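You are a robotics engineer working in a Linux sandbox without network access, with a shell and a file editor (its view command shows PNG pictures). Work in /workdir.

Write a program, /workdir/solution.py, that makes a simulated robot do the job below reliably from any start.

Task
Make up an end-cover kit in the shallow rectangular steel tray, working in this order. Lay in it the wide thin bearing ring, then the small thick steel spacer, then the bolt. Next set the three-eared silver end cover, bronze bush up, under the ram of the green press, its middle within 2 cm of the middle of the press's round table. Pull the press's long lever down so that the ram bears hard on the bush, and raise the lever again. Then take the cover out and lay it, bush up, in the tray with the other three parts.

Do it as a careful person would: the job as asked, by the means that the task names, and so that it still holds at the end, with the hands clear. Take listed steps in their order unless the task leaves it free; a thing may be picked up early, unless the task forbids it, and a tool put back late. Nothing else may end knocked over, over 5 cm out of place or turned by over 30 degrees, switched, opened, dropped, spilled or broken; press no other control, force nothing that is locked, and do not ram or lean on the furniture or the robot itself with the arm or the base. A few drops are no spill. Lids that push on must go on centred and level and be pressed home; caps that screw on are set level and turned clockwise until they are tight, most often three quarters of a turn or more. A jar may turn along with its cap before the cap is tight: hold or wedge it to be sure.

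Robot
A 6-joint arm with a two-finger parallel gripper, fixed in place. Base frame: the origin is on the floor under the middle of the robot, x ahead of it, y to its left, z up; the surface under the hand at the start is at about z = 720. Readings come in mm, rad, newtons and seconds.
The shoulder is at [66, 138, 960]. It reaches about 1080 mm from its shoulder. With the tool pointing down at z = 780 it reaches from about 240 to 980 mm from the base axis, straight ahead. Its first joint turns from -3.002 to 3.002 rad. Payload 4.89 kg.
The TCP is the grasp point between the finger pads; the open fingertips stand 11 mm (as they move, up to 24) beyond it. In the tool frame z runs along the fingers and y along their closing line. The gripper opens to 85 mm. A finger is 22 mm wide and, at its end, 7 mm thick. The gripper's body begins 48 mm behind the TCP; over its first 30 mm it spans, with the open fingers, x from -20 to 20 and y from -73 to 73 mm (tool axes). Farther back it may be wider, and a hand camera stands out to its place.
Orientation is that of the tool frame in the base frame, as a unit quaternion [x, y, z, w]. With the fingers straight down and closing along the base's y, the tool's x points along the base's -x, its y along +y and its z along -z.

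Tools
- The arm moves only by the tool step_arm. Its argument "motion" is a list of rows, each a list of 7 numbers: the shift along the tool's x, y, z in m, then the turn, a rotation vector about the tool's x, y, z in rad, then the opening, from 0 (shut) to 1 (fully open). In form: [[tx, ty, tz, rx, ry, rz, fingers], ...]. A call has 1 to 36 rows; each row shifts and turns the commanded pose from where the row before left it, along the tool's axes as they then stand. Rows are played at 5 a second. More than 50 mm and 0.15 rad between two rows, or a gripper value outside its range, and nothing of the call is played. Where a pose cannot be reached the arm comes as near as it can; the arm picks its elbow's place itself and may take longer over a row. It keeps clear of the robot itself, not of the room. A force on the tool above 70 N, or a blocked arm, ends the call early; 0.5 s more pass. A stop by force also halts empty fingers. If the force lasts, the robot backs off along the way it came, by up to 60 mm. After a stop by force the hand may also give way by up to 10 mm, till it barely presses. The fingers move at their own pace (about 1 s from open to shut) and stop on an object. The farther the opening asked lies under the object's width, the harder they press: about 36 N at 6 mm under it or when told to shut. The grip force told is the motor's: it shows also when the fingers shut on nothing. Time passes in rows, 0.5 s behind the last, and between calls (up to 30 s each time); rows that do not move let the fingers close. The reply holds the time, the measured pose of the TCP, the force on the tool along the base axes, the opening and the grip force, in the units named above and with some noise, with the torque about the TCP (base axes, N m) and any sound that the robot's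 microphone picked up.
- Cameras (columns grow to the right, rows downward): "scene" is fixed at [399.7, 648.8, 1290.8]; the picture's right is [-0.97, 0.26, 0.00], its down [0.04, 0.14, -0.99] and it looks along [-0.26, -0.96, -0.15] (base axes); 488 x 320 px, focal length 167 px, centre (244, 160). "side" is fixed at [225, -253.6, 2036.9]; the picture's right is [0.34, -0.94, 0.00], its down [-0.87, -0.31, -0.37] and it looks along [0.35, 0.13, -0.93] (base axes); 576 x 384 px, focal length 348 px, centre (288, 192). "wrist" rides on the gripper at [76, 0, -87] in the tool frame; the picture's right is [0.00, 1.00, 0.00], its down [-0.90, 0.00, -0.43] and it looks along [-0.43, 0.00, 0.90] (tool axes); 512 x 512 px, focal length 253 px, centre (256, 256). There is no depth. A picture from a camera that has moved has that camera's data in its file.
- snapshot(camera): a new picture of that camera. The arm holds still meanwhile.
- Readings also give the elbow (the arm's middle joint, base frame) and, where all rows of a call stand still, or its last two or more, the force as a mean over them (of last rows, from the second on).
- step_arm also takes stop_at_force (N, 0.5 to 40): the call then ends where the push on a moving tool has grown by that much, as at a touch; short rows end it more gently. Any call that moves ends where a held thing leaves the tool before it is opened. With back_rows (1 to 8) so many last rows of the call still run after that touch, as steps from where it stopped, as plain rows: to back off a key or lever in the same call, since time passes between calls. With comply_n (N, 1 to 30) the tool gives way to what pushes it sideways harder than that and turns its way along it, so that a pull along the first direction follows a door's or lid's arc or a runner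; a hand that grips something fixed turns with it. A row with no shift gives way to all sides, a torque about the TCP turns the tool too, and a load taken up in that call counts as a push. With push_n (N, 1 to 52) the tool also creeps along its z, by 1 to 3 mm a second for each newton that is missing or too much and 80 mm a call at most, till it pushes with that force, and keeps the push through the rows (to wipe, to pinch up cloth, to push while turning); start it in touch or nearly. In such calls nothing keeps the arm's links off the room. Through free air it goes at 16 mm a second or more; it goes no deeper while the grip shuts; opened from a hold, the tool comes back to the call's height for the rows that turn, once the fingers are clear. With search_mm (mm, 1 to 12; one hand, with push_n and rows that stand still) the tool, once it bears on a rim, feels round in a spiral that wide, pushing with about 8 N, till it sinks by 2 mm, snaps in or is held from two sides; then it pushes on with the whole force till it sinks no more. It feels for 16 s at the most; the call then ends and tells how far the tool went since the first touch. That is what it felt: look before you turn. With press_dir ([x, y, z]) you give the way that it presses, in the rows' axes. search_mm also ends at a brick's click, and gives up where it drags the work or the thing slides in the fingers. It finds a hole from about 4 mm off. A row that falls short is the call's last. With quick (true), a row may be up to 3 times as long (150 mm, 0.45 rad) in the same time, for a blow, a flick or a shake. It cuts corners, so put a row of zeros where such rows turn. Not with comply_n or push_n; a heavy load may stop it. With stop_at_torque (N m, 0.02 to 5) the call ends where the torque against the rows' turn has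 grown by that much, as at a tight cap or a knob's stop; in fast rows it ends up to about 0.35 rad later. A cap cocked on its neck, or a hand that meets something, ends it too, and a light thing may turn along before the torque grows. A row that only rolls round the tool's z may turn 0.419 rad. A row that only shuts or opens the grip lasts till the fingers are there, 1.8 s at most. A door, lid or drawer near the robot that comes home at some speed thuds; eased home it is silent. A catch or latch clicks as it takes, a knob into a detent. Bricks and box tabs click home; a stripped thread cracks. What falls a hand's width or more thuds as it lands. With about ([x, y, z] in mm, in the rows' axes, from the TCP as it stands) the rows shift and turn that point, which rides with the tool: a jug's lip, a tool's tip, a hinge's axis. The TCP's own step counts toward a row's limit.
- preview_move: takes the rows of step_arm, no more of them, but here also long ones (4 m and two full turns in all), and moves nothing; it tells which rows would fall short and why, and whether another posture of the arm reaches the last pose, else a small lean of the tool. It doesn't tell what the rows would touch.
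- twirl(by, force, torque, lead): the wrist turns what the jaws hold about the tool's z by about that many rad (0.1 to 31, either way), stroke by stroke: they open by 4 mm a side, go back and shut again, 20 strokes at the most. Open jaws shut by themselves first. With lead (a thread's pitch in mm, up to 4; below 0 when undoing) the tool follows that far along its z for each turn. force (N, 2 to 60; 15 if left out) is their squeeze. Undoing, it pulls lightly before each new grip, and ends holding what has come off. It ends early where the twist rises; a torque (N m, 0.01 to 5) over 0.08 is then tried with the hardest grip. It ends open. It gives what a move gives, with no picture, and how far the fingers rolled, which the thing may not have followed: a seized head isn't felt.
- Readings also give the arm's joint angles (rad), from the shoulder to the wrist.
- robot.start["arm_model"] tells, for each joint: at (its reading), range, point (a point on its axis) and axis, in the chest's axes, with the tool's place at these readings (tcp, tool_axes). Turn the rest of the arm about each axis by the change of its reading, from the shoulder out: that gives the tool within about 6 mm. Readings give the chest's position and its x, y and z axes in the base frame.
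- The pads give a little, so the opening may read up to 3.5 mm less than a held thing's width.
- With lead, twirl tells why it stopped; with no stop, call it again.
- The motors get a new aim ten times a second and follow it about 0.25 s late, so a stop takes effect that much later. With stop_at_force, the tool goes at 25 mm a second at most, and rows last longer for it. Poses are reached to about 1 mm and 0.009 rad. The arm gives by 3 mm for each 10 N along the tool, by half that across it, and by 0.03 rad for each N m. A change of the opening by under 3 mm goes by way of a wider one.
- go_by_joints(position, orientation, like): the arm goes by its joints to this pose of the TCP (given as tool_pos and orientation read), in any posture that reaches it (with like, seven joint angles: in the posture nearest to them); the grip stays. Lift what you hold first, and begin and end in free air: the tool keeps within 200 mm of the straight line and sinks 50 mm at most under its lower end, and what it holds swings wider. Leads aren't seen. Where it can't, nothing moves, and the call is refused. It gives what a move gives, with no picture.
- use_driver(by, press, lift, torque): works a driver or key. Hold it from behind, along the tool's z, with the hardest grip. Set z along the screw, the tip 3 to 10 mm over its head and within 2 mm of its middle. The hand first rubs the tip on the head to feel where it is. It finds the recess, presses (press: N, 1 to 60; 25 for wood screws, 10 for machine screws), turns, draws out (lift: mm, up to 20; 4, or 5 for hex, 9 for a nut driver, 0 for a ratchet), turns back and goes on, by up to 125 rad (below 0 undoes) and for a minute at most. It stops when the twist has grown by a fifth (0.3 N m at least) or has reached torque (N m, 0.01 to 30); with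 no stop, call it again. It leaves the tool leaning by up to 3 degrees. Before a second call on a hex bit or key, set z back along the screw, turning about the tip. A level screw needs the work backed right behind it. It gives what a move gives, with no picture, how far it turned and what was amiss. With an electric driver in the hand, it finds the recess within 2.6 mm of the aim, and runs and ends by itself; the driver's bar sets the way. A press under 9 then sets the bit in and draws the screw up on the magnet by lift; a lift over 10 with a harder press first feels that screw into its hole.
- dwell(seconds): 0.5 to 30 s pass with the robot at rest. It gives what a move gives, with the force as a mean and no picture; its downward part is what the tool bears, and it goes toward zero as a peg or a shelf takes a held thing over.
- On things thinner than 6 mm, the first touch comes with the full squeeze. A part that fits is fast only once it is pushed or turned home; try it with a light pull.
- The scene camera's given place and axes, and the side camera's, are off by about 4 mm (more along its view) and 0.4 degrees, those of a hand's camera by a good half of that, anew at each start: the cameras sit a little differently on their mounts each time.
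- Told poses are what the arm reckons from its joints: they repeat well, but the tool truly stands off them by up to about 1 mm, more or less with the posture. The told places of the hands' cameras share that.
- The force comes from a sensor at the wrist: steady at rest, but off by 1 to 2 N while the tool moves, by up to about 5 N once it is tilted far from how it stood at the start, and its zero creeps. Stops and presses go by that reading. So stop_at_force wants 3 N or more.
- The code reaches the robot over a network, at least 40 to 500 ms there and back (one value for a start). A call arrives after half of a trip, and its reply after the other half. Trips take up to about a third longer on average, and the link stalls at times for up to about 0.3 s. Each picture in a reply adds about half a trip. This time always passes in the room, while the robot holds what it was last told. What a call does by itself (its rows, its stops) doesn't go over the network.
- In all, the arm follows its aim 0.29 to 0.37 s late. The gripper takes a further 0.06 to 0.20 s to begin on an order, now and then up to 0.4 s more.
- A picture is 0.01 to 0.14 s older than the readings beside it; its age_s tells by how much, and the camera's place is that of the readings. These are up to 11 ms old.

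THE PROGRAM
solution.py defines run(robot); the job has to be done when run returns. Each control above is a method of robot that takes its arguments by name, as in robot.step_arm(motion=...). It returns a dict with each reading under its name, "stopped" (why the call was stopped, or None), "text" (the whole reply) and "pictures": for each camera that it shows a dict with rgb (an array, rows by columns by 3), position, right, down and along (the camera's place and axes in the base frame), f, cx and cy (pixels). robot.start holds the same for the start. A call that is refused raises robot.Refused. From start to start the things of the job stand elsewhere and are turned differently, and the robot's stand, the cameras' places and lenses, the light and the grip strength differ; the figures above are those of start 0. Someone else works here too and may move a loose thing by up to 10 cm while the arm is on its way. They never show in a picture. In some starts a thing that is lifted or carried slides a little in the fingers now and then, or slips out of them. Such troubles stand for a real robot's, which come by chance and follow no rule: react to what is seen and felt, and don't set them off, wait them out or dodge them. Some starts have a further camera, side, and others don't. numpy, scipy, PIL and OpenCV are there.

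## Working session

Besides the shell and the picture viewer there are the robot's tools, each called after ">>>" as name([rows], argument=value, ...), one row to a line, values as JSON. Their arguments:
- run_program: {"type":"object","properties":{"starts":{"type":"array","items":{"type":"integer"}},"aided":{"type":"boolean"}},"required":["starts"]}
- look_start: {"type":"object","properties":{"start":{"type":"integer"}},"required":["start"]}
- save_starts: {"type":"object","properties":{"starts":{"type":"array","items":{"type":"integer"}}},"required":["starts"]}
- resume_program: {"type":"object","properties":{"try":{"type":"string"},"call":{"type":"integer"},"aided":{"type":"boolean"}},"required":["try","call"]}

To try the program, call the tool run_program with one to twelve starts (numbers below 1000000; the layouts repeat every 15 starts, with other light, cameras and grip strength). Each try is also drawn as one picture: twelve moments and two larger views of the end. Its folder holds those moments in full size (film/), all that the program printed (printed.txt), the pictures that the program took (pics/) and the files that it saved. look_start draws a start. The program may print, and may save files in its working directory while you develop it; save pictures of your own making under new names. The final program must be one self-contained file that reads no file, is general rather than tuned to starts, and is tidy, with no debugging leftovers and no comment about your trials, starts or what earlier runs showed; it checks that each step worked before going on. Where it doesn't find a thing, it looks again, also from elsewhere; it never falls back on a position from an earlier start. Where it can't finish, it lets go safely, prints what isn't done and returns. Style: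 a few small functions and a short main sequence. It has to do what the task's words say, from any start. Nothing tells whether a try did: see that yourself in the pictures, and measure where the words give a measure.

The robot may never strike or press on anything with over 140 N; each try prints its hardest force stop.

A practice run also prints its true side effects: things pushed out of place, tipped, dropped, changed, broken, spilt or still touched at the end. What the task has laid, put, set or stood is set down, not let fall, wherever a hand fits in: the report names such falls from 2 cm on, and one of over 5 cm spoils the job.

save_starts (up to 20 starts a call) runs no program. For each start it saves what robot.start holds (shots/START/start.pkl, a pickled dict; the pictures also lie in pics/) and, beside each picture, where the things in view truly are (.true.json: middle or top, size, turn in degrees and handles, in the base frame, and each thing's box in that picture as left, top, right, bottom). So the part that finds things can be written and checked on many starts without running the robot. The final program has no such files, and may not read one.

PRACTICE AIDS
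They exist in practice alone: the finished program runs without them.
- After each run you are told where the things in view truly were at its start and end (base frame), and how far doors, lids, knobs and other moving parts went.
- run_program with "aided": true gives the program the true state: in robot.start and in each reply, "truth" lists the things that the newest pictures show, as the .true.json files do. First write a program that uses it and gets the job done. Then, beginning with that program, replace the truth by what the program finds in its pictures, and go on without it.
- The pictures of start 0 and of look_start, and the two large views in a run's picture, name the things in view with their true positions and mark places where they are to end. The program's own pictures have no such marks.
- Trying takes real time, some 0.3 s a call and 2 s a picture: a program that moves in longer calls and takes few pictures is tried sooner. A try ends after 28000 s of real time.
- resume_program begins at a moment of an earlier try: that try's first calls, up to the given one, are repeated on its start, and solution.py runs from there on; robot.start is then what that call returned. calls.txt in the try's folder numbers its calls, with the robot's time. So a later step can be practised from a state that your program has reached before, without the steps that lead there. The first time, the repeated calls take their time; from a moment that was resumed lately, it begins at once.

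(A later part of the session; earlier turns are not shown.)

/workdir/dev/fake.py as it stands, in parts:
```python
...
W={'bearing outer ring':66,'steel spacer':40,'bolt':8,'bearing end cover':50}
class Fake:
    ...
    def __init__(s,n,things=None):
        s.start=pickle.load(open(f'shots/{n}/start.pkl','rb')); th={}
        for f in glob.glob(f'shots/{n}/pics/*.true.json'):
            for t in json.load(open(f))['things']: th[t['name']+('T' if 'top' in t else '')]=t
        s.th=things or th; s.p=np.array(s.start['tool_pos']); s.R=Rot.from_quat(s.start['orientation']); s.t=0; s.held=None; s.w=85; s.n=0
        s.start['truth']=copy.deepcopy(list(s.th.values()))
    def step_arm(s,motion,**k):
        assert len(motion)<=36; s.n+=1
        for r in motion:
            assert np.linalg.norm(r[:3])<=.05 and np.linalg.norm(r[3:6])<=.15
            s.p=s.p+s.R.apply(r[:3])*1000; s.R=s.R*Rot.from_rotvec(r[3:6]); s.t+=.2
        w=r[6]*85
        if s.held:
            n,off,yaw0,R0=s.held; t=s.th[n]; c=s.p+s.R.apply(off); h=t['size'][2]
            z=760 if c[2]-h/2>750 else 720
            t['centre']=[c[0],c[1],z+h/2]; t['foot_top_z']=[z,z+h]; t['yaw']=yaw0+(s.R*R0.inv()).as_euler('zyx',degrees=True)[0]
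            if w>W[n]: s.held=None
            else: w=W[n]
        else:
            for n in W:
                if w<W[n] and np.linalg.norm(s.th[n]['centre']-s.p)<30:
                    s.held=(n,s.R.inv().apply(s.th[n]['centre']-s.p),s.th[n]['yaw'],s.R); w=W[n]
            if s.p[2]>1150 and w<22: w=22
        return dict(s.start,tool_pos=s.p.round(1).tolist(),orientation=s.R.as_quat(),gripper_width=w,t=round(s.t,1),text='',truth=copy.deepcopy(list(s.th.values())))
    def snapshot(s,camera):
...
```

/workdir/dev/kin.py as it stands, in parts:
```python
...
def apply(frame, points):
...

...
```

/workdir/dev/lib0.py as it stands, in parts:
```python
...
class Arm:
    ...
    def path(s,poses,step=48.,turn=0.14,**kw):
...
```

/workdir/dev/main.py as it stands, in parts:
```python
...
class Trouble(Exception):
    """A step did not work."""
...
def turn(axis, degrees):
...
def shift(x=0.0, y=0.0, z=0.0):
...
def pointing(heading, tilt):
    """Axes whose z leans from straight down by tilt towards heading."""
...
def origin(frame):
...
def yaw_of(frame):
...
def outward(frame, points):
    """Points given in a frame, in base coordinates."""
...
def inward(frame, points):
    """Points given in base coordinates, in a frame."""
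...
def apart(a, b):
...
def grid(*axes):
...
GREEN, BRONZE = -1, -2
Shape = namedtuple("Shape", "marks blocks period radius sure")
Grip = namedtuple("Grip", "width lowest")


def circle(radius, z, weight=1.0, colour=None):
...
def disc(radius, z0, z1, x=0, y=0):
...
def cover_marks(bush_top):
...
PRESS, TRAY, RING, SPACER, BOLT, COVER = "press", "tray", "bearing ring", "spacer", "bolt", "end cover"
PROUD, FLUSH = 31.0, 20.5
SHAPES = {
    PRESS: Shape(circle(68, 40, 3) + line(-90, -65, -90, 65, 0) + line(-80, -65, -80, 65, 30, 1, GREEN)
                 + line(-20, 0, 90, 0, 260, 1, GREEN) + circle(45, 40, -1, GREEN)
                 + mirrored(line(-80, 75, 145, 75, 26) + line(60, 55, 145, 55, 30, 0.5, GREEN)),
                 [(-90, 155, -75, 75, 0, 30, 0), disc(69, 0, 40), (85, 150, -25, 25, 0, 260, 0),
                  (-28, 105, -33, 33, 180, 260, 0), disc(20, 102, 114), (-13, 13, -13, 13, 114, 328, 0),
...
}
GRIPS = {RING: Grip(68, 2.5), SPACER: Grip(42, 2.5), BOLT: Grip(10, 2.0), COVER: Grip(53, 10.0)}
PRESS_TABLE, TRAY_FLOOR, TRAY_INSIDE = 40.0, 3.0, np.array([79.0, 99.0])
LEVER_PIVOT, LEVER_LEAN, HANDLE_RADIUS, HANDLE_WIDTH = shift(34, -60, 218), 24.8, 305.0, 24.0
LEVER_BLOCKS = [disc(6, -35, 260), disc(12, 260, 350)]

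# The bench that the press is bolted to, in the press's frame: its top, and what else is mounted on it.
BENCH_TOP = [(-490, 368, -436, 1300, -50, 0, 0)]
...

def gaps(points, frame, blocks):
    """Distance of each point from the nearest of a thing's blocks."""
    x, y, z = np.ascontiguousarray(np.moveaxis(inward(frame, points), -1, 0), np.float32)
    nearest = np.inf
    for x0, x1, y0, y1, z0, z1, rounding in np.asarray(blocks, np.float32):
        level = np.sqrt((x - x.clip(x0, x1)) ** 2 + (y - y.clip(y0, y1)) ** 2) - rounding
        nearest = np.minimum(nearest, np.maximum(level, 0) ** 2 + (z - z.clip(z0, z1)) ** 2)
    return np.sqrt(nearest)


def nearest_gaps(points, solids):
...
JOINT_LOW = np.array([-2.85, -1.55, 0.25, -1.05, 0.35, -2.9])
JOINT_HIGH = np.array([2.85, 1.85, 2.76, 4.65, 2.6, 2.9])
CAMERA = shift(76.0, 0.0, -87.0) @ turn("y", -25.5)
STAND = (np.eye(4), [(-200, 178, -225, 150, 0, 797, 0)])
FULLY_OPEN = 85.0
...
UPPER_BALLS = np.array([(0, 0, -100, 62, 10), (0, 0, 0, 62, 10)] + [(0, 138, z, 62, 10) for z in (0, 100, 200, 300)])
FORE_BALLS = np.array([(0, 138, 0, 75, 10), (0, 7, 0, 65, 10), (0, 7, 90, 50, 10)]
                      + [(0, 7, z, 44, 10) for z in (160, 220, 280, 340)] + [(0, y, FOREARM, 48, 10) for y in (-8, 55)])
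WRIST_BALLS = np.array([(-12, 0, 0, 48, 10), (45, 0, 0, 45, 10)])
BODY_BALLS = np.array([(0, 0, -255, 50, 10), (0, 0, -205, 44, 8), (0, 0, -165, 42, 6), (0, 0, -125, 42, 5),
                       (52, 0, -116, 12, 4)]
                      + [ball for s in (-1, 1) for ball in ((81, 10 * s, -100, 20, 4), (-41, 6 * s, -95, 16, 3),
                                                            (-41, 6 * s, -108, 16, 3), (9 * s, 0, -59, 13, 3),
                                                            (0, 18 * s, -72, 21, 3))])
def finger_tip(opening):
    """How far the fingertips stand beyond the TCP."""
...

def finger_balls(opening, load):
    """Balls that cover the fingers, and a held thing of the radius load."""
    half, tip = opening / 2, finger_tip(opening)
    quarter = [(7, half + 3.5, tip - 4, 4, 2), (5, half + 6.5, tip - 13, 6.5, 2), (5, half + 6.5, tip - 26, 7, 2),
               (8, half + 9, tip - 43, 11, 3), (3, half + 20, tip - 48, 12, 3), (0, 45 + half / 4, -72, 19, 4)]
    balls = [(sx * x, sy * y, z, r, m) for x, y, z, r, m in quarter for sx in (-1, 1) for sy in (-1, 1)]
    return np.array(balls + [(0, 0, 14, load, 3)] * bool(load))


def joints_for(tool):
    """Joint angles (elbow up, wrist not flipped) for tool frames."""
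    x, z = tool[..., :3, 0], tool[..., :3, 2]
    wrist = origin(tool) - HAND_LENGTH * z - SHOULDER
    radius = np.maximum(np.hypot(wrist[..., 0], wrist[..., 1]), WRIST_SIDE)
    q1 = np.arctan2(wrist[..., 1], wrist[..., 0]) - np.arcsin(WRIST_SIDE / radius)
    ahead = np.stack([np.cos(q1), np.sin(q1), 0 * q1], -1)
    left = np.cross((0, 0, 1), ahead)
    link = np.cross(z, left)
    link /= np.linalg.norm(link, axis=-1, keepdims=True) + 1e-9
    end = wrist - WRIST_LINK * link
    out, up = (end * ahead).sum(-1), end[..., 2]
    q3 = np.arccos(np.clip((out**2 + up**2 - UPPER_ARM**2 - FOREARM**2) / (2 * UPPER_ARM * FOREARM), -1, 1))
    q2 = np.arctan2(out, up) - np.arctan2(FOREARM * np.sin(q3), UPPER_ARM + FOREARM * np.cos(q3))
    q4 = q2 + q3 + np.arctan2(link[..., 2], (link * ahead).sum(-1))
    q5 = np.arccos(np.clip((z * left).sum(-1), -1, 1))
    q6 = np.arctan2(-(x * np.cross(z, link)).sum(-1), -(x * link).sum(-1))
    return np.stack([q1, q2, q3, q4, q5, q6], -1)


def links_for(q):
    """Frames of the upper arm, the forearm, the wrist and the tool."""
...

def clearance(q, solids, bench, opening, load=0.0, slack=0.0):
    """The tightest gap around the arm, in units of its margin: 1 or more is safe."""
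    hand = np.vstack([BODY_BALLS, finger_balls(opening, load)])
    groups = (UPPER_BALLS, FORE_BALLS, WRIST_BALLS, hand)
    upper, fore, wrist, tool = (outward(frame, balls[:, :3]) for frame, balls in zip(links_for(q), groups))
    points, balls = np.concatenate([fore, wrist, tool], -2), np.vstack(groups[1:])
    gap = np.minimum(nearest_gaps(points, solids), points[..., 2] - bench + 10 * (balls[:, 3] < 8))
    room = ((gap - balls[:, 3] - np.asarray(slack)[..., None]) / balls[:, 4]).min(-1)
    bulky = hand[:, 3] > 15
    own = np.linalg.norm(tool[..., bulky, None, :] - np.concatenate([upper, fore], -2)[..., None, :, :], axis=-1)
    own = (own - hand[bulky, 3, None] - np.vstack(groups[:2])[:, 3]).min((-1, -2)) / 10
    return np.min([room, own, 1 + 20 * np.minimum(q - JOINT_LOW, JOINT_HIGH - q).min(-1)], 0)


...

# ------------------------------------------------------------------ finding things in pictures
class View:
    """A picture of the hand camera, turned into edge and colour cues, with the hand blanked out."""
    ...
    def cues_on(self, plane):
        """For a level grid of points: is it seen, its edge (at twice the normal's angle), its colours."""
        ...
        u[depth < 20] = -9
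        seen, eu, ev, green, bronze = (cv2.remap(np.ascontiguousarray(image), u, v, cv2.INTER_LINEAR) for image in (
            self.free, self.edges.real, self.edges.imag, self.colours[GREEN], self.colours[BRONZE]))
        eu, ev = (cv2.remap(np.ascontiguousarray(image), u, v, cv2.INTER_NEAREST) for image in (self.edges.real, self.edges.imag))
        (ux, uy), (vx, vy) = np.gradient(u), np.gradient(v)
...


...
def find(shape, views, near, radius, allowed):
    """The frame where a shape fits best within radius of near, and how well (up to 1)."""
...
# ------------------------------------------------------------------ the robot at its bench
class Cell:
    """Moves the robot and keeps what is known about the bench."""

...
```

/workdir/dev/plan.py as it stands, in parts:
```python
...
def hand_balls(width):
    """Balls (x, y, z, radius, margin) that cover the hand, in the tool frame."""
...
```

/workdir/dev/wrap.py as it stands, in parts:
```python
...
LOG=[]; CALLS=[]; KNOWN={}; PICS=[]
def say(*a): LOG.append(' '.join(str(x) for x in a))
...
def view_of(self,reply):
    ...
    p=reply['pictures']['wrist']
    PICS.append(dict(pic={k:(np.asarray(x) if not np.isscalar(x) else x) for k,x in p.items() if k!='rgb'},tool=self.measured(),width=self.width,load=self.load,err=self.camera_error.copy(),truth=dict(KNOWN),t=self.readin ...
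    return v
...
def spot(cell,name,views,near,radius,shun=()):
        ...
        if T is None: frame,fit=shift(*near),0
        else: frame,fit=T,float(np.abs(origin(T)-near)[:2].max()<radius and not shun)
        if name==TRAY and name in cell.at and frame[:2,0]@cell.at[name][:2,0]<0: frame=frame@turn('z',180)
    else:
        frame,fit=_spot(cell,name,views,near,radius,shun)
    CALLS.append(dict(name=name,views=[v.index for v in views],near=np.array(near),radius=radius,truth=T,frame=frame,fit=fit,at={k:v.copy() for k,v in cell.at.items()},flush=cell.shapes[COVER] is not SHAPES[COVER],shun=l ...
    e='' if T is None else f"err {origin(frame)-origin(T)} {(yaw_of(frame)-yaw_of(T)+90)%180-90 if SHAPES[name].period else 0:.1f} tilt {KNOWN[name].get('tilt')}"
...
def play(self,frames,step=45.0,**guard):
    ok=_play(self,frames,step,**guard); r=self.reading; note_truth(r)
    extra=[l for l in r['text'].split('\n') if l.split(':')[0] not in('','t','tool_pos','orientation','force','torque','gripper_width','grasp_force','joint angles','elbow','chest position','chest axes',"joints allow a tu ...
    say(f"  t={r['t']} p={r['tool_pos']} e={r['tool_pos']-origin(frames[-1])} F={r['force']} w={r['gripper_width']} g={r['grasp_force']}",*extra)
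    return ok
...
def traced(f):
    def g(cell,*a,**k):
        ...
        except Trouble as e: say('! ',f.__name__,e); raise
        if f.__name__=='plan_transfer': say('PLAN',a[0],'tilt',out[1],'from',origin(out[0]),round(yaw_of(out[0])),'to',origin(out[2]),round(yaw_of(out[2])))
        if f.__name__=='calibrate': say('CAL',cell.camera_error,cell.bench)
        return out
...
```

View /workdir/dev/a.png

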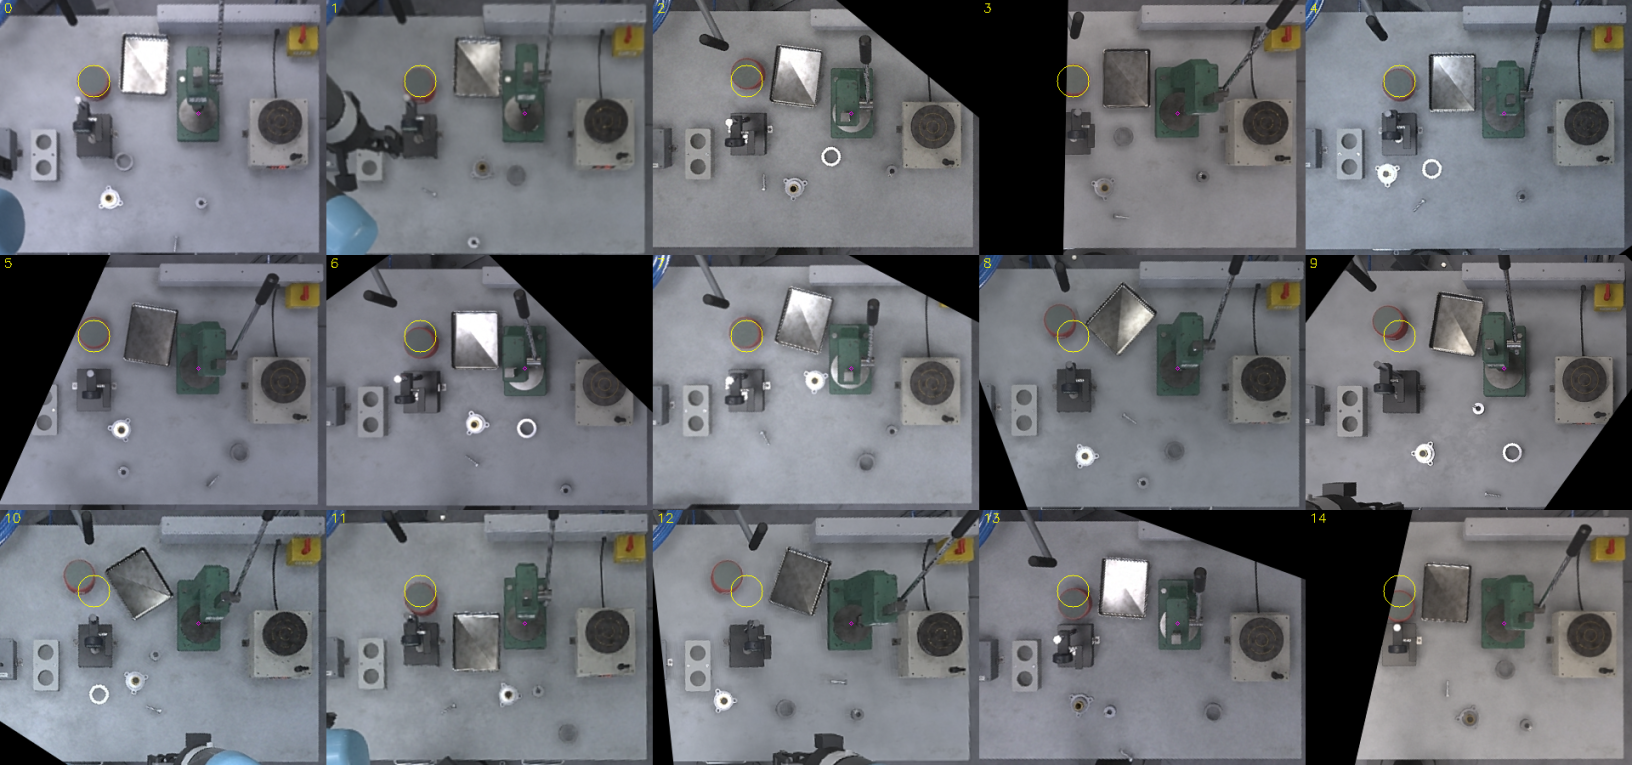

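```bash
cd /workdir; cp dev/main.py dev/main_v1.py; python3 - <<'E'
s=open('dev/main.py').read()
def between(a,b,new):
    global s
    i=s.index(a); j=s.index(b,i) if b else len(s)
    s=s[:i]+new+s[j:]
s=s.replace('''Grip = namedtuple("Grip", "width lowest")\n''','')
between('GRIPS = {RING','PRESS_TABLE,','PARTS = (RING, SPACER, BOLT, COVER)\n')
between('# The bench that the press','def gaps','''# The bench that the press is bolted to, in the press's frame: its top, and the room to be left to
# the other equipment on and behind it.
BENCH_TOP = [(-490, 368, -436, 1300, -50, 0, 0)]
FITTINGS = [(-147, 3, 310, 430, 0, 30, 0), (-105, -5, 338, 402, 0, 200, 0), (-135, -60, 315, 335, 125, 148, 0),
            (50, 180, 368, 445, 0, 48, 56), (-185, 75, -390, -170, 0, 100, 0), (310, 360, -400, 150, 0, 80, 0),
            (205, 360, -430, -315, 0, 110, 0), (-265, -65, 490, 590, 0, 30, 0), (-200, 100, 630, 1300, 0, 110, 0),
            disc(18, 195, 340, 217, 382), (217, 400, 365, 470, 190, 250, 0), (230, 400, 620, 1300, 0, 600, 0),
            (390, 900, -900, 1300, 0, 1200, 0)]


''')
s=s.replace('''STAND = (np.eye(4), [(-200, 178, -225, 150, 0, 797, 0)])''','''STAND = (np.eye(4), [(-200, 178, -225, 150, 0, 797, 0), disc(40, 797, 1500, -83, -170), disc(95, 1470, 1650, -39, -142)])''')
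between('def finger_balls','def joints_for','''def hand_balls(opening):
    half, tip = opening / 2, finger_tip(opening)
    quarter = [(7, half + 3.5, tip - 4, 4, 2), (5, half + 6.5, tip - 13, 6.5, 2), (5, half + 6.5, tip - 26, 7, 2),
               (8, half + 9, tip - 43, 11, 3), (3, half + 20, tip - 48, 12, 3), (0, 45 + half / 4, -72, 19, 4)]
    fingers = [(sx * x, sy * y, z, r, m) for x, y, z, r, m in quarter for sx in (-1, 1) for sy in (-1, 1)]
    return np.vstack([BODY_BALLS, fingers])


''')
between('def clearance','# ------------------------------------------------------------------ finding','''def clearance(q, hand, solids, slack=0.0):
    """The tightest gap around the arm, in units of its margin: 1 or more is safe."""
    groups = (UPPER_BALLS, FORE_BALLS, WRIST_BALLS, hand)
    upper, fore, wrist, tool = (outward(frame, balls[:, :3]) for frame, balls in zip(links_for(q), groups))
    points, balls = np.concatenate([fore, wrist, tool], -2), np.vstack(groups[1:])
    gap = np.minimum(nearest_gaps(points, solids), points[..., 2] - BENCH + 10 * (balls[:, 3] < 8))
    room = ((gap - balls[:, 3] - np.asarray(slack)[..., None]) / balls[:, 4]).min(-1)
    bulky = hand[:, 3] > 15
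    own = np.linalg.norm(tool[..., bulky, None, :] - np.concatenate([upper, fore], -2)[..., None, :, :], axis=-1)
    own = (own - hand[bulky, 3, None] - np.vstack(groups[:2])[:, 3]).min((-1, -2)) / 10
    return np.min([room, own, 1 + 20 * np.minimum(q - JOINT_LOW, JOINT_HIGH - q).min(-1)], 0)


def route(start, goal, hand, solids, toll):
    """Tool frames along the cheapest clear way found; toll(points) is the cost of a millimetre."""
    rng = np.random.default_rng(0)
    ends = np.array([start, goal])
    along = np.linspace(0, 3, 46)
    blend = np.maximum(0, 1 - abs(along[:, None] - np.arange(4)))
    slack = np.minimum(12.0, 40 * np.minimum(along, 3 - along))
    need = min(1.0, clearance(joints_for(ends), hand, solids).min() - 0.1)
    for scatter in (0.5, 1, 2, 3, 4, 5):
        size = scatter * np.linspace(0, 1, 250)[:, None, None] * np.array([0, 1, 1, 0])[:, None]
        noise = size * (rng.normal(size=(250, 1, 9)) + 0.6 * rng.normal(size=(250, 4, 9)))
        ways = links_for(blend @ (np.linspace(*joints_for(ends), 4) + 0.1 * noise[..., :6]))[-1]
        ways[..., :3, 3] = blend @ (np.linspace(*origin(ends), 4) + (150, 150, 60) * noise[..., 6:] / 1.5)
        q = joints_for(ways)
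        strides = np.linalg.norm(np.diff(origin(ways), axis=1), axis=-1)
        swings = np.linalg.norm(np.diff(q, axis=1), axis=-1)
        cost = (strides * toll(origin(ways)[:, 1:]) + 30 * swings).sum(-1)
        for k in np.argsort(cost):
            if swings[k].max() < 0.3 and clearance(q[k], hand, solids, slack).min() >= need:
                rows = np.cumsum(np.maximum(strides[k] / 25, swings[k] / 0.12)).astype(int)
                return [*ways[k, 1:-1][np.diff(rows) > 0], goal]
    raise Trouble("there is no clear way")


''')
s=s.replace('''        seen, eu, ev, green, bronze = (cv2.remap(np.ascontiguousarray(image), u, v, cv2.INTER_LINEAR) for image in (
            self.free, self.edges.real, self.edges.imag, self.colours[GREEN], self.colours[BRONZE]))
''','''        seen, green, bronze = (cv2.remap(np.ascontiguousarray(image), u, v, cv2.INTER_LINEAR) for image in (
            self.free, self.colours[GREEN], self.colours[BRONZE]))
''')
s=s.replace("PRESS_TABLE, TRAY_FLOOR, TRAY_INSIDE = 40.0,","BENCH, PRESS_TABLE, TRAY_FLOOR, TRAY_INSIDE = 720.0, 40.0,")
between('class Cell:',None,open('/dev/stdin').read() if False else '@@REST@@')
open('dev/head.py','w').write(s.replace('@@REST@@',''))
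E
cat > dev/rest.py <<'E'
Hold = namedtuple("Hold", "name width tool")  # a part, its width between the pads, the tool's frame in the part's


class Cell:
    """Moves the robot and keeps what is known about the bench."""

    def __init__(self, robot):
        self.robot, self.reading = robot, robot.start
        self.tool, self.opening, self.hold = self.measured(), FULLY_OPEN, None
        self.at, self.set_down, self.shapes = {}, set(), dict(SHAPES)
        self.camera_error = np.zeros(3)
        self.overview = [self.view_of(robot.start)]

    def measured(self):
        tool = shift(*self.reading["tool_pos"])
        tool[:3, :3] = Rotation.from_quat(self.reading["orientation"]).as_matrix()
        return tool

    @property
    def width(self):
        return min(self.reading["gripper_width"], FULLY_OPEN)

    def hand(self):
        """Balls that cover the hand and what it holds."""
        if not self.hold:
            return hand_balls(self.width)
        rim = [mark[:2] + (9,) for mark in circle(SHAPES[self.hold.name].radius - 9, 0)[::3]]
        load = inward(self.hold.tool, np.array(rim + [(0, 0, 20)]))
        return np.vstack([hand_balls(self.width), [(*point, 11, 4) for point in load]])

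    def lever(self, angle):
        return self.at[PRESS] @ LEVER_PIVOT @ turn("y", LEVER_LEAN - np.asarray(angle))

    def solids(self, *without):
        solids = [STAND] + [(frame, SHAPES[name].blocks) for name, frame in self.at.items() if name not in without]
        if PRESS in self.at and PRESS not in without:
            solids += [(self.at[PRESS], FITTINGS), (self.lever(0), LEVER_BLOCKS)]
        return solids

    def rows(self, frames, step):
        rows = []
        for last, frame in zip([self.tool, *frames], frames):
            change = np.linalg.inv(last) @ frame
            way, spin = origin(change), Rotation.from_matrix(change[:3, :3]).as_rotvec()
            count = int(max(1, np.ceil(np.linalg.norm(way) / step), np.ceil(np.linalg.norm(spin) / 0.14)))
            for k in range(count):
                ahead = Rotation.from_rotvec(-spin * k / count).apply(way / count / 1000)
                rows.append([*ahead.tolist(), *(spin / count).tolist(), self.opening / FULLY_OPEN])
        return rows

    def play(self, frames, step=45.0, **guard):
        """Moves through the tool frames; tells whether it got to the end."""
        rows = self.rows(frames, step)
        for first in range(0, len(rows), 36):
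            try:
                self.reading = self.robot.step_arm(motion=rows[first:first + 36], **guard)
            except self.robot.Refused as refusal:
                self.tool = self.measured()
                raise Trouble(f"a move was refused ({refusal})") from None
            if self.hold and self.width < 0.7 * self.hold.width - 3:
                self.let_go()
            if self.reading["stopped"] or "out of reach" in self.reading["text"]:
                self.tool = self.measured()
                return False
        self.tool = frames[-1]
        return True

    def let_go(self):
        """Notes that the part is no longer held; it is taken to lie under the hand."""
        part = self.measured() @ np.linalg.inv(self.hold.tool)
        self.at[self.hold.name] = shift(*origin(part)[:2], BENCH) @ turn("z", yaw_of(part))
        self.hold = None

    def fingers(self, opening):
        self.opening = float(min(opening, FULLY_OPEN))
        self.play([self.tool])
        return self.width

    def back_out(self, frames, step=10.0):
        """Goes back along the frames, from wherever it is among them, to the first."""
        for _ in range(3):
            nearest = np.linalg.norm(origin(np.array(frames)) - origin(self.tool), axis=-1).argmin()
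            if self.play(frames[max(nearest - 1, 0)::-1], step):
                return

    def toll(self, points):
        """A part is carried low and not over the equipment, so that it comes to no harm if it slips."""
        if not self.hold:
            return 1.0
        beside = nearest_gaps(points * (1, 1, 0) + (0, 0, BENCH), self.solids(TRAY))
        inside = gaps(points * (1, 1, 0) + (0, 0, BENCH), self.at[PRESS], [(-420, 300, -370, 1200, 0, 0, 0)])
        return 1 + (points[..., 2] - BENCH) / 60 + np.clip(90 - beside, 0, 90) / 12 + inside / 12

    def travel(self, goal):
        """Goes through free air, and brings the commanded pose in line with the measured one."""
        frames, hold = [self.tool, *route(self.tool, goal, self.hand(), self.solids(), self.toll)], self.hold
        if not self.play(frames[1:]) or hold is not self.hold:
            if hold is not self.hold:
                raise Trouble(f"the {hold.name} slipped out of the fingers")
            self.back_out(frames, 45.0)
            raise Trouble("the arm was stopped on its way")
        error = np.linalg.inv(self.tool) @ self.measured()
        if Rotation.from_matrix(error[:3, :3]).magnitude() > 0.012:
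            self.tool = self.measured()
        elif np.linalg.norm(origin(error)) > 1.3:
            self.tool = self.tool @ shift(*origin(error))

    def view_of(self, reply):
        balls = self.hand()
        return View(reply["pictures"]["wrist"], self.camera_error, outward(self.measured(), balls[:, :3]), balls[:, 3])

    def snapshot(self):
        return self.view_of(self.robot.snapshot(camera="wrist"))

    def look_at(self, target, distance, unlike=()):
        """A view of a point from about that far, steep and unhindered, and unlike the given views."""
        far, heading, slant, roll = grid((1, 1.2, 1.5), np.arange(0, 360, 20), (8, 20, 32, 45), (0, 90, 180, 270))
        eyes = shift(*target) @ pointing(heading, slant) @ shift(z=-far * distance) @ turn("z", roll) @ turn("y", -7)
        tools = eyes @ np.linalg.inv(CAMERA)
        q = joints_for(tools)
        sight = target + np.linspace(0.15, 0.9, 14)[:, None, None] * (origin(eyes) - target)
        hidden = np.maximum(45 - nearest_gaps(sight + (0, 0, 30), self.solids(*PARTS, TRAY)).min(0), 0)
        cost = slant / 25 + 3 * far + hidden / 8 + 0.4 * np.linalg.norm(q - joints_for(self.tool), axis=-1)
        for view in unlike:
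            cost += 1.5 * eyes[:, :3, 1] @ view.frame[:3, 1] + 6 * np.maximum(eyes[:, :3, 2] @ view.frame[:3, 2], 0.8)
        high_enough = origin(tools)[:, 2] > BENCH + (60 if PRESS in self.at else 590)
        cost[~high_enough | (clearance(q, self.hand(), self.solids(), 15.0) < 1)] = np.inf
        if np.isinf(cost.min()):
            raise Trouble("there is no place to look from")
        self.travel(tools[cost.argmin()])
        return self.snapshot()


# ------------------------------------------------------------------ looking for things
def in_tray(cell, frame):
    return TRAY in cell.at and (abs(inward(cell.at[TRAY], origin(frame))[:2]) < TRAY_INSIDE).all()


def in_press(cell, frame):
    return origin(frame)[2] > BENCH + PRESS_TABLE / 2 and apart(frame, cell.at[PRESS]) < 75


def spot(cell, name, views, near, radius, shun=()):
    """Where a thing shows best in the views, on a free place around near, and how well."""
    def allowed(places):
        free = np.linalg.norm(places[:, :2], axis=-1) < 1200
        for place in shun:
            free &= np.linalg.norm(places - origin(place), axis=-1) > 40
        if name != PRESS:
            free &= gaps(places * (1, 1, 0) + (0, 0, BENCH), cell.at[PRESS], BENCH_TOP) < 1
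            free &= nearest_gaps(places + (0, 0, 8), cell.solids(name, *PARTS if name == TRAY else ())) > 4
        return free

    frame, fit = find(cell.shapes[name], views, np.asarray(near, float), radius, allowed)
    if name in cell.at and SHAPES[name].period == 180 and frame[:2, 0] @ cell.at[name][:2, 0] < 0:
        frame = frame @ turn("z", 180)
    if name in PARTS and origin(frame)[2] < BENCH + 10:
        frame[2, 3] = BENCH + TRAY_FLOOR * in_tray(cell, frame)
    return frame, fit


def survey(cell, lap):
    """New views of the whole bench, from other places on each lap."""
    if PRESS not in cell.at:
        headings = np.array([(0, -50), (50, 100), (-100, 0)][lap % 3]) + 9 * lap
        targets, distance = outward(turn("z", headings), np.array([(650.0, 0, BENCH)]))[:, 0], 800
    else:
        middles = np.array([(-280, -170, 0), (-280, 130, 0), (-280, 430, 0), (80, 210, 0)])
        targets, distance = outward(cell.at[PRESS], middles + (40 * lap, -50 * lap, 0)), 400 - 40 * lap
    return [cell.look_at(target, distance, cell.overview[-1:] * bool(lap)) for target in targets]


def guesses(cell, name):
    """Places worth a close look: where the thing was last, then what ever new surveys suggest."""
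    if name in cell.at:
        yield cell.at[name]
    for lap in range(4):
        if lap or name in cell.at:
            cell.overview = survey(cell, lap)
        middle = (0, 0, BENCH) if name == PRESS else outward(cell.at[PRESS], np.array([(-60.0, 100, 0)]))[0]
        tried = []
        for _ in range(3):
            frame, fit = spot(cell, name, cell.overview, middle, 1200 if name == PRESS else 560, tried)
            if fit < SHAPES[name].sure / 2:
                break
            tried.append(frame)
            yield frame


def locate(cell, name):
    """Finds a thing and makes sure of it from close by."""
    distance = 170 + 1.5 * SHAPES[name].radius if PRESS in cell.at else 720
    for guess in guesses(cell, name):
        views = []
        for _ in range(2):
            views.append(cell.look_at(origin(guess) + (0, 0, 15), distance, views))
            frame, fit = spot(cell, name, views[-1:], origin(guess), 120)
            if fit >= SHAPES[name].sure:
                cell.at[name] = frame
                return frame
    raise Trouble(f"the {name} was not found")


def calibrate(cell):
    """Works out how the camera really sits, from four views of the cover."""
    for _ in range(3):
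        middle = origin(locate(cell, COVER))
        views, lhs, rhs = [], [], []
        for _ in range(4):
            view = cell.look_at(middle + (0, 0, FLUSH), 210, views)
            views.append(view)
            seen = origin(spot(cell, COVER, [view], middle, 15)[0]) + (0, 0, FLUSH)
            ray = (seen - origin(view.frame)) / np.linalg.norm(seen - origin(view.frame))
            across = np.eye(3) - np.outer(ray, ray)
            lhs.append(across @ np.hstack([np.eye(3), -view.frame[:3, :2]]))
            rhs.append(across @ (seen - middle - (0, 0, FLUSH)))
        lhs, rhs = np.vstack(lhs), np.concatenate(rhs)
        fix = np.linalg.solve(lhs.T @ lhs + np.diag([0, 0, 0.5, 0.03, 0.03]), lhs.T @ rhs)
        if abs(lhs @ fix - rhs).max() < 2.5:
            cell.camera_error = cell.camera_error + (fix[3], fix[4], 0)
            return


def take_stock(cell):
    locate(cell, PRESS)
    cell.overview = survey(cell, 0)
    calibrate(cell)
    for name in (PRESS, TRAY, BOLT, SPACER, RING):
        locate(cell, name)


# ------------------------------------------------------------------ planning a transfer
# A grip has a width, and a frame in the part's that lies level with the pads' lowest corner. The
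# first of a part's grips is the usual one; the others are for when it lies close to something.
Grip = namedtuple("Grip", "width frame")
GRIPS = {RING: [Grip(68, shift(z=2.5)), Grip(11, shift(0, 28.3, 2.5))],
         SPACER: [Grip(42, shift(z=2.5))],
         BOLT: [Grip(10, shift(z=2.0)), Grip(58, shift(z=2.0) @ turn("z", 90)), Grip(58, shift(0, 5, 2.0) @ turn("z", 90))],
         COVER: [Grip(53, shift(z=10.0))]}
TILTS, HEADINGS, PRESS_HEADINGS = np.arange(-40, 51, 10), np.arange(0, 360, 15), np.arange(-40, 41, 10)
ROOMY, TIGHT = (22, 0.0), (12, -2.5)  # how much wider than the part the fingers open, and the slack


def tool_for(grip, tilt):
    """The tool's frame in the part's."""
    lean = np.radians(tilt)
    rise = 11 * abs(np.sin(lean)) + 10 * np.cos(lean)
    return grip.frame @ shift(z=rise) @ pointing(0.0, tilt) @ shift(z=10 - finger_tip(grip.width))


def way_in(cell, frame):
    """The shifts, from outside to none, by which the hand comes to a part at this frame."""
    if in_press(cell, frame):
        steps = np.array([(-165, 0, 15), (-80, 0, 12), (-40, 0, 12), (0, 0, 12), (0, 0, 0)])
        return shift(*(steps @ cell.at[PRESS][:3, :3].T).T)
    return shift(z=np.array([55, 35, 14, 0]))


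def spine(name, frames):
    """Points along the middle of a part at these frames, and how far the part stands out from them."""
    x0, x1, _, half, _, _, rounding = SHAPES[name].blocks[0]
    return outward(frames, np.array([(x0, 0, 5), (0, 0, 5), (x1, 0, 5)])), rounding + half


def rate(cell, name, frames, tools, opening, slack=0.0, free=3.0):
    """How good it is to hold a part at frames[place, heading] with each of the tool frames: 0 where
    it is unsafe, else more than 1. free is the room that the part itself has there."""
    hand, solids = hand_balls(min(opening, FULLY_OPEN)), cell.solids(name)
    poses = frames[:, :, None] @ tools
    q = joints_for(way_in(cell, frames[0, 0])[:, None, None, None] @ poses)
    room = np.minimum(free, 3.0)[..., None] * ((q > JOINT_LOW) & (q < JOINT_HIGH)).all((0, -1))
    for posture in q[::-1]:
        good = room >= 1
        room[good] = np.minimum(room[good], clearance(posture[good], hand, solids, slack))
    awkward = 0.6 * np.arccos(-poses[..., 2, 2]) + 0.3 * abs(q[-1, ..., 4] - np.pi / 2) + 0.08 * abs(q[-1, ..., 5])
    return np.where(room < 1, 0, room + 1.5 - awkward)


def spread(frame, xs, ys, headings=HEADINGS):
    """Frames [place, heading] on a grid in the given frame."""
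    return frame @ shift(*grid(xs, ys))[:, None] @ turn("z", headings)


def tray_places(cell, name, tools, width):
    """Places in the tray, rated also by the room that they leave for the cover."""
    spans = [np.linspace(-half, half, int(half / 3) + 1) for half in TRAY_INSIDE - spine(name, np.eye(4))[1] - 8]
    places = spread(cell.at[TRAY] @ shift(z=TRAY_FLOOR), *spans)
    points, thickness = spine(name, places)
    free = (nearest_gaps(points, cell.solids(name)).min(-1) - thickness) / 4
    if name != COVER and COVER not in cell.set_down:
        grip = GRIPS[COVER][0]
        last, rating = tray_places(cell, COVER, tool_for(grip, TILTS), grip.width)
        gap = np.linalg.norm(points[..., None, :2] - origin(last)[:, 0, :2], axis=-1).min(-2) - thickness
        left = np.minimum((gap - SHAPES[COVER].radius) / 4, rating.max((1, 2)) - 1).max(-1)
        free = np.minimum(free, np.maximum(left, 1))
    return places, rate(cell, name, places, tools, width + 12, free=free)


def press_places(cell, name, tools, width):
    places = spread(cell.at[PRESS] @ shift(z=PRESS_TABLE), [-2], [0], PRESS_HEADINGS)
    return places, rate(cell, name, places, tools, width + 12)


def bench_places(cell, name, tools, width):
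    places = spread(cell.at[PRESS], np.arange(-380, -180, 45), np.arange(-130, 320, 55))
    free = (nearest_gaps(origin(places), cell.solids(name)) - SHAPES[name].radius) / 25
    nearness = 1 - apart(places[:, :1, None], cell.tool) / 4000
    return places, rate(cell, name, places, tools, width + 22, free=free) * nearness


def grips_in_reach(cell, name):
    """The ways to take a part, best first: its frames, their ratings, tool frames, width and opening."""
    frame = cell.at[name]
    picks = spread(frame, [0], [0], (0, 180) if SHAPES[name].period else HEADINGS)
    if in_press(cell, frame):
        picks = spread(shift(*origin(frame)), [0], [0], yaw_of(cell.at[PRESS]) + PRESS_HEADINGS)
    for spare, slack in (ROOMY, TIGHT):
        for grip in GRIPS[name]:
            tools = tool_for(grip, TILTS)
            taking = rate(cell, name, picks, tools, grip.width + spare, slack)[0]
            if taking.any():
                yield picks[0], taking, tools, grip.width, grip.width + spare


def plan_transfer(cell, name, destination):
    """How to hold a part, how far to open for it, and the frames to take it from and to set it at: that
    is a free place on the bench if no one grip serves both where it lies and where it is to go."""
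    for picks, taking, tools, width, opening in grips_in_reach(cell, name):
        places, setting = destination(cell, name, tools, width)
        both = np.minimum(taking.max(0), setting)
        if both.max() < max(1, min(taking.max(), setting.max(), 3.5) - 1):
            onward = setting.max((0, 1)) if setting.any() else 1.0
            places, setting = bench_places(cell, name, tools, width)
            later = np.minimum(setting, onward).max((1, 2), keepdims=True)
            both = np.minimum(np.minimum(taking.max(0), setting), later)
        if both.max() >= 1:
            place, heading, tilt = np.unravel_index((both + 0.1 * setting).argmax(), both.shape)
            return Hold(name, width, tools[tilt]), opening, picks[taking[:, tilt].argmax()], places[place, heading]
    raise Trouble(f"there is no safe way to move the {name}")


# ------------------------------------------------------------------ taking and setting down
def feel_down(cell, way, beyond):
    """Follows the way in gently, and that far beyond it; tells how far from its end the hand stopped."""
    if cell.play(way[1:-1], 5, stop_at_force=7):
        cell.play([shift(z=-beyond) @ way[-1]], 1.5, stop_at_force=4.5)
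    return np.linalg.norm(origin(cell.measured()) - origin(way[-1]))


def pick_up(cell, hold, opening, frame):
    name, way = hold.name, way_in(cell, frame) @ frame @ hold.tool
    cell.fingers(opening)
    cell.travel(way[0])
    try:
        if not in_press(cell, frame):
            cell.play(way[1:2], 5, stop_at_force=7)
            seen, fit = spot(cell, name, [cell.snapshot()], origin(frame), 30)
            if fit < SHAPES[name].sure / 2 or apart(seen, frame) > 8:
                raise Trouble(f"the {name} is no longer where it was")
        if feel_down(cell, way, 0) > 8:
            raise Trouble(f"the fingers met something on the way to the {name}")
        if not -7 < cell.fingers(0) - hold.width < 5:
            cell.fingers(opening)
            raise Trouble(f"the {name} was not between the fingers")
        cell.hold = hold
        cell.set_down.discard(name)
        del cell.at[name]
    finally:
        cell.back_out(way)
    if not cell.hold:
        raise Trouble(f"the {name} slipped out of the fingers")


def set_down(cell, frame, tolerance=14):
    hold, way = cell.hold, way_in(cell, frame) @ frame @ cell.hold.tool
    cell.travel(way[0])
    try:
        if in_tray(cell, frame):
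            cell.play(way[1:2], 5, stop_at_force=7)
            seen, fit = spot(cell, TRAY, [cell.snapshot()], origin(cell.at[TRAY]), 110)
            if fit >= SHAPES[TRAY].sure and apart(seen, cell.at[TRAY]) > 8:
                raise Trouble("the tray is no longer where it was")
        short = feel_down(cell, way, 6) if cell.hold else 0
        if not cell.hold:
            raise Trouble(f"the {hold.name} slipped out of the fingers")
        if short > tolerance:
            raise Trouble(f"the {hold.name} met something on the way down")
        cell.at[hold.name], cell.hold = frame, None
        cell.set_down.add(hold.name)
        cell.fingers(hold.width + 12)
    finally:
        cell.back_out(way)


def free_hand(cell):
    """Sets down on the bench whatever the hand still holds."""
    for _ in range(3):
        if cell.hold:
            places, rating = bench_places(cell, cell.hold.name, cell.hold.tool[None], cell.hold.width)
            try:
                set_down(cell, places[np.unravel_index(rating.argmax(), rating.shape)[:2]], 40)
            except Trouble as trouble:
                print(f"While freeing the hand: {trouble}.")
    if cell.hold:
        raise Trouble(f"the {cell.hold.name} could not be set down")


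def bring(cell, name, destination, arrived):
    """Moves a part until it has been set down, and is seen, where it is to be."""
    for _ in range(10):
        if arrived(cell, name):
            return
        try:
            hold, opening, source, target = plan_transfer(cell, name, destination)
            pick_up(cell, hold, opening, source)
            set_down(cell, target)
        except Trouble as trouble:
            print(f"Trying again: {trouble}.")
            free_hand(cell)
    raise Trouble(f"the {name} could not be brought to its place")


def lies_in_tray(cell, name):
    """Looks at the tray, at what has been laid in it, and at the part."""
    laid = {part: np.linalg.inv(cell.at[TRAY]) @ cell.at[part] for part in PARTS if in_tray(cell, cell.at[part])}
    tray = locate(cell, TRAY)
    cell.at.update({part: tray @ frame for part, frame in laid.items()})
    frame = locate(cell, name)
    points, thickness = spine(name, frame)
    clear = nearest_gaps(points, cell.solids(name)).min() > thickness - 6
    return name in cell.set_down and in_tray(cell, frame) and clear


def stands_under_ram(cell, name):
    frame = locate(cell, name)
    return name in cell.set_down and in_press(cell, frame) and apart(frame, cell.at[PRESS]) < 9


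def lay_in_tray(cell, *names):
    for name in names:
        bring(cell, name, tray_places, lies_in_tray)


# ------------------------------------------------------------------ the lever
FREE_TRAVEL, BUSH_MET, BUSH_HOME, LEVER_END = 70.0, 95.0, 108.0, 119.0
HARD_PUSH, HARDEST_PUSH = 46.0, 60.0


def round_handle(cell, angle, heading, tilt, flip):
    """Tool frames with the handle between the fingers, which come from the side."""
    lever = cell.lever(angle)
    z = (cell.at[PRESS] @ pointing(heading, tilt))[..., :3, 2]
    y = np.cross(z, lever[..., :3, 2]) * np.asarray(flip)[..., None]
    y /= np.linalg.norm(y, axis=-1, keepdims=True)
    tool = np.tile(np.eye(4), y.shape[:-1] + (1, 1))
    tool[..., :3, :] = np.stack(np.broadcast_arrays(np.cross(y, z), y, z, origin(lever @ shift(z=HANDLE_RADIUS))), -1)
    return tool


def plan_stroke(cell):
    """The hand's frame as a function of the lever's angle, clear over the whole stroke."""
    heading, tilt, flip = grid(np.arange(-80, -34, 5), np.arange(40, 101, 10), (-1, 1))
    room = [clearance(joints_for(round_handle(cell, angle, heading, tilt, flip)), hand_balls(40),
                      cell.solids()[:-1] + [(cell.lever(angle), LEVER_BLOCKS[:1])]) for angle in range(-2, 120, 10)]
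    outside = round_handle(cell, 0, heading, tilt, flip) @ shift(z=-80)
    room = np.min(room + [clearance(joints_for(outside), hand_balls(70), cell.solids())], 0)
    k = np.argmax(np.minimum(room, 3) - 0.02 * abs(heading + 60) - 0.01 * abs(tilt - 70) - 9 * (room < 1))
    if room[k] < 1:
        raise Trouble("the lever is out of reach")
    return lambda angle: round_handle(cell, angle, heading[k], tilt[k], flip[k])


def handle_is_there(cell):
    """Feels for the handle, and leaves the fingers loosely round it."""
    width = cell.fingers(HANDLE_WIDTH - 9)
    cell.fingers(HANDLE_WIDTH + 10)
    return abs(width - HANDLE_WIDTH) < 6


def pull_down(cell, hand_at):
    """Pulls until the ram bears hard; tells whether it met the bush and pushed it home."""
    angle, push, met = FREE_TRAVEL, 0.0, False
    moving = cell.play(hand_at(np.linspace(0, angle, 25)[1:]), 20)
    while moving and angle < LEVER_END and push < (HARD_PUSH if angle > BUSH_HOME else HARDEST_PUSH):
        angle += np.clip((HARD_PUSH + 8 - push) / 13, 0.5, 3.0)
        moving = cell.play([hand_at(angle)], 5)
        push = cell.lever(angle)[:3, 0] @ cell.reading["force"]
        met |= push > 12 and angle < BUSH_MET
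    if met and angle > BUSH_HOME:
        cell.shapes[COVER] = SHAPES[COVER]._replace(marks=cover_marks(FLUSH))
    return cell.shapes[COVER] is not SHAPES[COVER] and push >= HARD_PUSH and angle < LEVER_END


def raise_lever(cell, hand_at):
    arc = hand_at(np.arange(3, 126, 3))
    cell.back_out(arc, 20)
    cell.play(hand_at(np.arange(2.5, -5, -0.5)), 5, stop_at_force=6)
    cell.play([hand_at(0)], 5)
    if not handle_is_there(cell):
        raise Trouble("the lever did not come up with the hand")


def work_lever(cell):
    """One stroke down and up; tells whether it pressed the bush."""
    hand_at = plan_stroke(cell)
    way = [hand_at(0) @ shift(z=-80), hand_at(0)]
    cell.fingers(70)
    cell.travel(way[0])
    try:
        if not (cell.play(way[1:], 5, stop_at_force=8) and handle_is_there(cell)):
            return False
        pressed = pull_down(cell, hand_at)
        raise_lever(cell, hand_at)
        return pressed
    finally:
        cell.fingers(70)
        cell.play([cell.tool @ shift(z=-80)], 20)


def press_bush(cell):
    for _ in range(3):
        bring(cell, COVER, press_places, stands_under_ram)
        if work_lever(cell):
            return
        print("Trying again: the ram was not felt to push the bush home.")
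        locate(cell, PRESS)
    raise Trouble("the bush could not be pressed")


# ------------------------------------------------------------------ the job
STEPS = [("find the things", take_stock),
         ("lay the ring in the tray", lay_in_tray, RING),
         ("lay the spacer in the tray", lay_in_tray, SPACER),
         ("lay the bolt in the tray", lay_in_tray, BOLT),
         ("press the cover's bush and raise the lever", press_bush),
         ("lay the cover in the tray", lay_in_tray, COVER),
         ("see that the kit is complete", lay_in_tray, RING, SPACER, BOLT)]


def run(robot):
    cell = Cell(robot)
    for done, (_, step, *parts) in enumerate(STEPS):
        try:
            step(cell, *parts)
        except Trouble as trouble:
            print(f"Stopped, as {trouble}. Not done: {'; '.join(what for what, *_ in STEPS[done:])}.")
            return
    print("The kit is made up.")
E
cat > dev/build.sh <<'E'
#!/bin/bash
cd /workdir
cat dev/head.py dev/rest.py > dev/main.py
if [ "$1" = final ]; then cp dev/main.py solution.py; exit; fi
{ cat dev/main.py; echo "MODE='$1'"; echo "TRACE='plan_transfer pick_up set_down free_hand locate survey calibrate work_lever pull_down'.split()"; cat dev/wrap.py; } > solution.py
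E
python3 - <<'E'
s=open('/workdir/dev/wrap.py').read()
s=s.replace("load=self.load,","hand=self.hand(),").replace("held=cell.held","held=cell.hold and cell.hold.name")
s=s.replace("""say('PLAN',a[0],'tilt',out[1],'from',origin(out[0]),round(yaw_of(out[0])),'to',origin(out[2]),round(yaw_of(out[2])))""","""say('PLAN',a[0],'w',out[0].width,'tilt',round(np.degrees(np.arccos(-out[0].tool[2,2]))),'from',origin(out[2]),round(yaw_of(out[2])),'to',origin(out[3]),round(yaw_of(out[3])))""")
s=s.replace(",cell.bench)",")").replace("'mean force')]","'mean force','hardest press of base, trunk or arm so far','stops so far')]")
s=s.replace("np.abs(origin(T)-near)[:2].max()<radius and not shun)","np.abs(origin(T)-near)[:2].max()<radius and not shun)\n        if T is not None and name in PARTS and origin(frame)[2]<730: frame=frame.copy(); frame[2,3]=720+3*in_tray(cell,frame)")
open('/workdir/dev/wrap.py','w').write(s)
s=open('/workdir/dev/fake.py').read()
s=s.replace("s.R=Rot.from_quat(s.start['orientation']); s.t=0;","s.R=Rot.from_quat(s.start['orientation']); s.t=0; s.carry=[];")
s=s.replace("s.t+=.2\n","s.t+=.2\n            if s.held: s.carry.append((s.held[0],*s.p))\n")
s=s.replace("        return dict(s.start,tool_pos","""        P=s.th['arbor press tableT']; F=[0,0,0]
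        if not s.held and 30<w<40:
            a=np.radians(P['yaw']+90); ex=np.array([np.cos(a),np.sin(a),0]); d=s.p-P['top']
            b=np.arctan2(d@ex-34,d[2]+40-218); ang=24.8-np.degrees(b)
            F=(ex*np.cos(b)-np.array([0,0,1])*np.sin(b))*(0 if ang<80 else 30+max(0,ang-112)*13)
        s.start['force']=F
        return dict(s.start,tool_pos""")
s=s.replace("            if w>W[n]: s.held=None\n            else: w=W[n]","            if w>s.hw: s.held=None\n            else: w=s.hw").replace("w=W[n]\n            if s.p","w=s.hw=(W[n] if abs(s.w-W[n])<27 else 56 if n=='bolt' else 9)\n            if s.p")
s=s.replace("        P=s.th","        s.w=w\n        P=s.th").replace("if w<W[n] and np.linalg.norm(s.th[n]['centre']-s.p)<30","if w<1 and np.linalg.norm(s.th[n]['centre']-s.p)<36")
open('/workdir/dev/fake.py','w').write(s)
E
cat > dev/t2.py <<'E'
import sys,time; sys.path.insert(0,'dev'); sys.path.insert(0,'.')
import solution as S, fake, numpy as np, io, contextlib
for n in map(int,sys.argv[1:]):
    S.LOG.clear(); S.KNOWN.clear(); S.PICS.clear(); t=time.time(); f=fake.Fake(n); o=io.StringIO()
    with contextlib.redirect_stdout(o): S.run(f)
    print(n,'|'.join(l[5:].split(' from')[0].replace('bearing ','').replace('end ','').replace(' tilt','').replace(' w','') for l in S.LOG if l.startswith('PLAN')),'calls',f.n,'pics',len(S.PICS),'t',round(f.t),round(time.time()-t),'zmax',[round(max(c[3] for c in f.carry if c[0]==k)-720) for k in dict.fromkeys(c[0] for c in f.carry)],' '.join(dict.fromkeys(o.getvalue().split('\n')))[:200])
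E
dev/build.sh truth; (python3 dev/t2.py 0 1 2 3 4 5 6 7 > /tmp/a.txt 2>&1 &  python3 dev/t2.py 8 9 10 11 12 13 14 > /tmp/b.txt 2>&1; wait); cat /tmp/a.txt /tmp/b.txt | tail -30
```

```text
0 ring 68 0|spacer 42 20|bolt 10 10|cover 53 50|cover 53 50|cover 53 20 calls 151 pics 51 t 281 13 zmax [108, 85, 86, 91] The kit is made up. 
1 ring 68 0|spacer 42 20|bolt 10 0|cover 53 50|cover 53 50|cover 53 20 calls 152 pics 51 t 280 10 zmax [80, 85, 113, 91] The kit is made up. 
2 ring 68 0|spacer 42 10|bolt 10 0|cover 53 50|cover 53 50|cover 53 10 calls 152 pics 51 t 270 11 zmax [77, 85, 112, 90] The kit is made up. 
3 ring 68 30|spacer 42 10|bolt 10 0|cover 53 50|cover 53 50 calls 137 pics 48 t 244 9 zmax [81, 97, 85, 102] The kit is made up. 
4 ring 68 0|spacer 42 10|bolt 10 0|cover 53 50|cover 53 50|cover 53 20 calls 152 pics 51 t 277 13 zmax [77, 85, 85, 91] The kit is made up. 
5 ring 68 0|spacer 42 0|bolt 10 0|cover 53 50|cover 53 50|cover 53 20 calls 151 pics 51 t 267 12 zmax [77, 83, 85, 91] The kit is made up. 
6 ring 68 0|spacer 42 10|bolt 10 0|cover 53 50|cover 53 50|cover 53 20 calls 152 pics 51 t 266 13 zmax [80, 85, 91, 91] The kit is made up. 
7 ring 68 0|spacer 42 10|bolt 10 10|cover 53 50|cover 53 50|cover 53 10 calls 151 pics 51 t 274 11 zmax [90, 110, 108, 101] The kit is made up. 
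8 ring 68 0|spacer 42 0|bolt 10 10|cover 53 50|cover 53 50 calls 138 pics 48 t 255 8 zmax [77, 83, 86, 90] The kit is made up. 
9 ring 68 30|spacer 42 20|bolt 10 20|cover 53 50|cover 53 50 calls 138 pics 48 t 261 10 zmax [81, 85, 87, 90] The kit is made up. 
10 ring 68 10|spacer 42 0|bolt 10 20|cover 53 50|cover 53 50 calls 138 pics 48 t 243 13 zmax [110, 83, 87, 90] The kit is made up. 
11 ring 68 0|spacer 42 0|bolt 10 0|cover 53 50|cover 53 50 calls 138 pics 48 t 232 16 zmax [86, 85, 85, 128] The kit is made up. 
12 ring 68 0|spacer 42 20|bolt 10 0|cover 53 50|cover 53 50|cover 53 20 calls 152 pics 51 t 280 13 zmax [77, 85, 85, 91] The kit is made up. 
13 ring 68 0|spacer 42 10|bolt 10 20|cover 53 50|cover 53 50|cover 53 10 calls 152 pics 51 t 277 12 zmax [77, 85, 87, 90] The kit is made up. 
14 ring 68 0|spacer 42 0|bolt 10 0|cover 53 50|cover 53 50|cover 53 10 calls 154 pics 51 t 276 12 zmax [77, 83, 85, 90] The kit is made up. 
```

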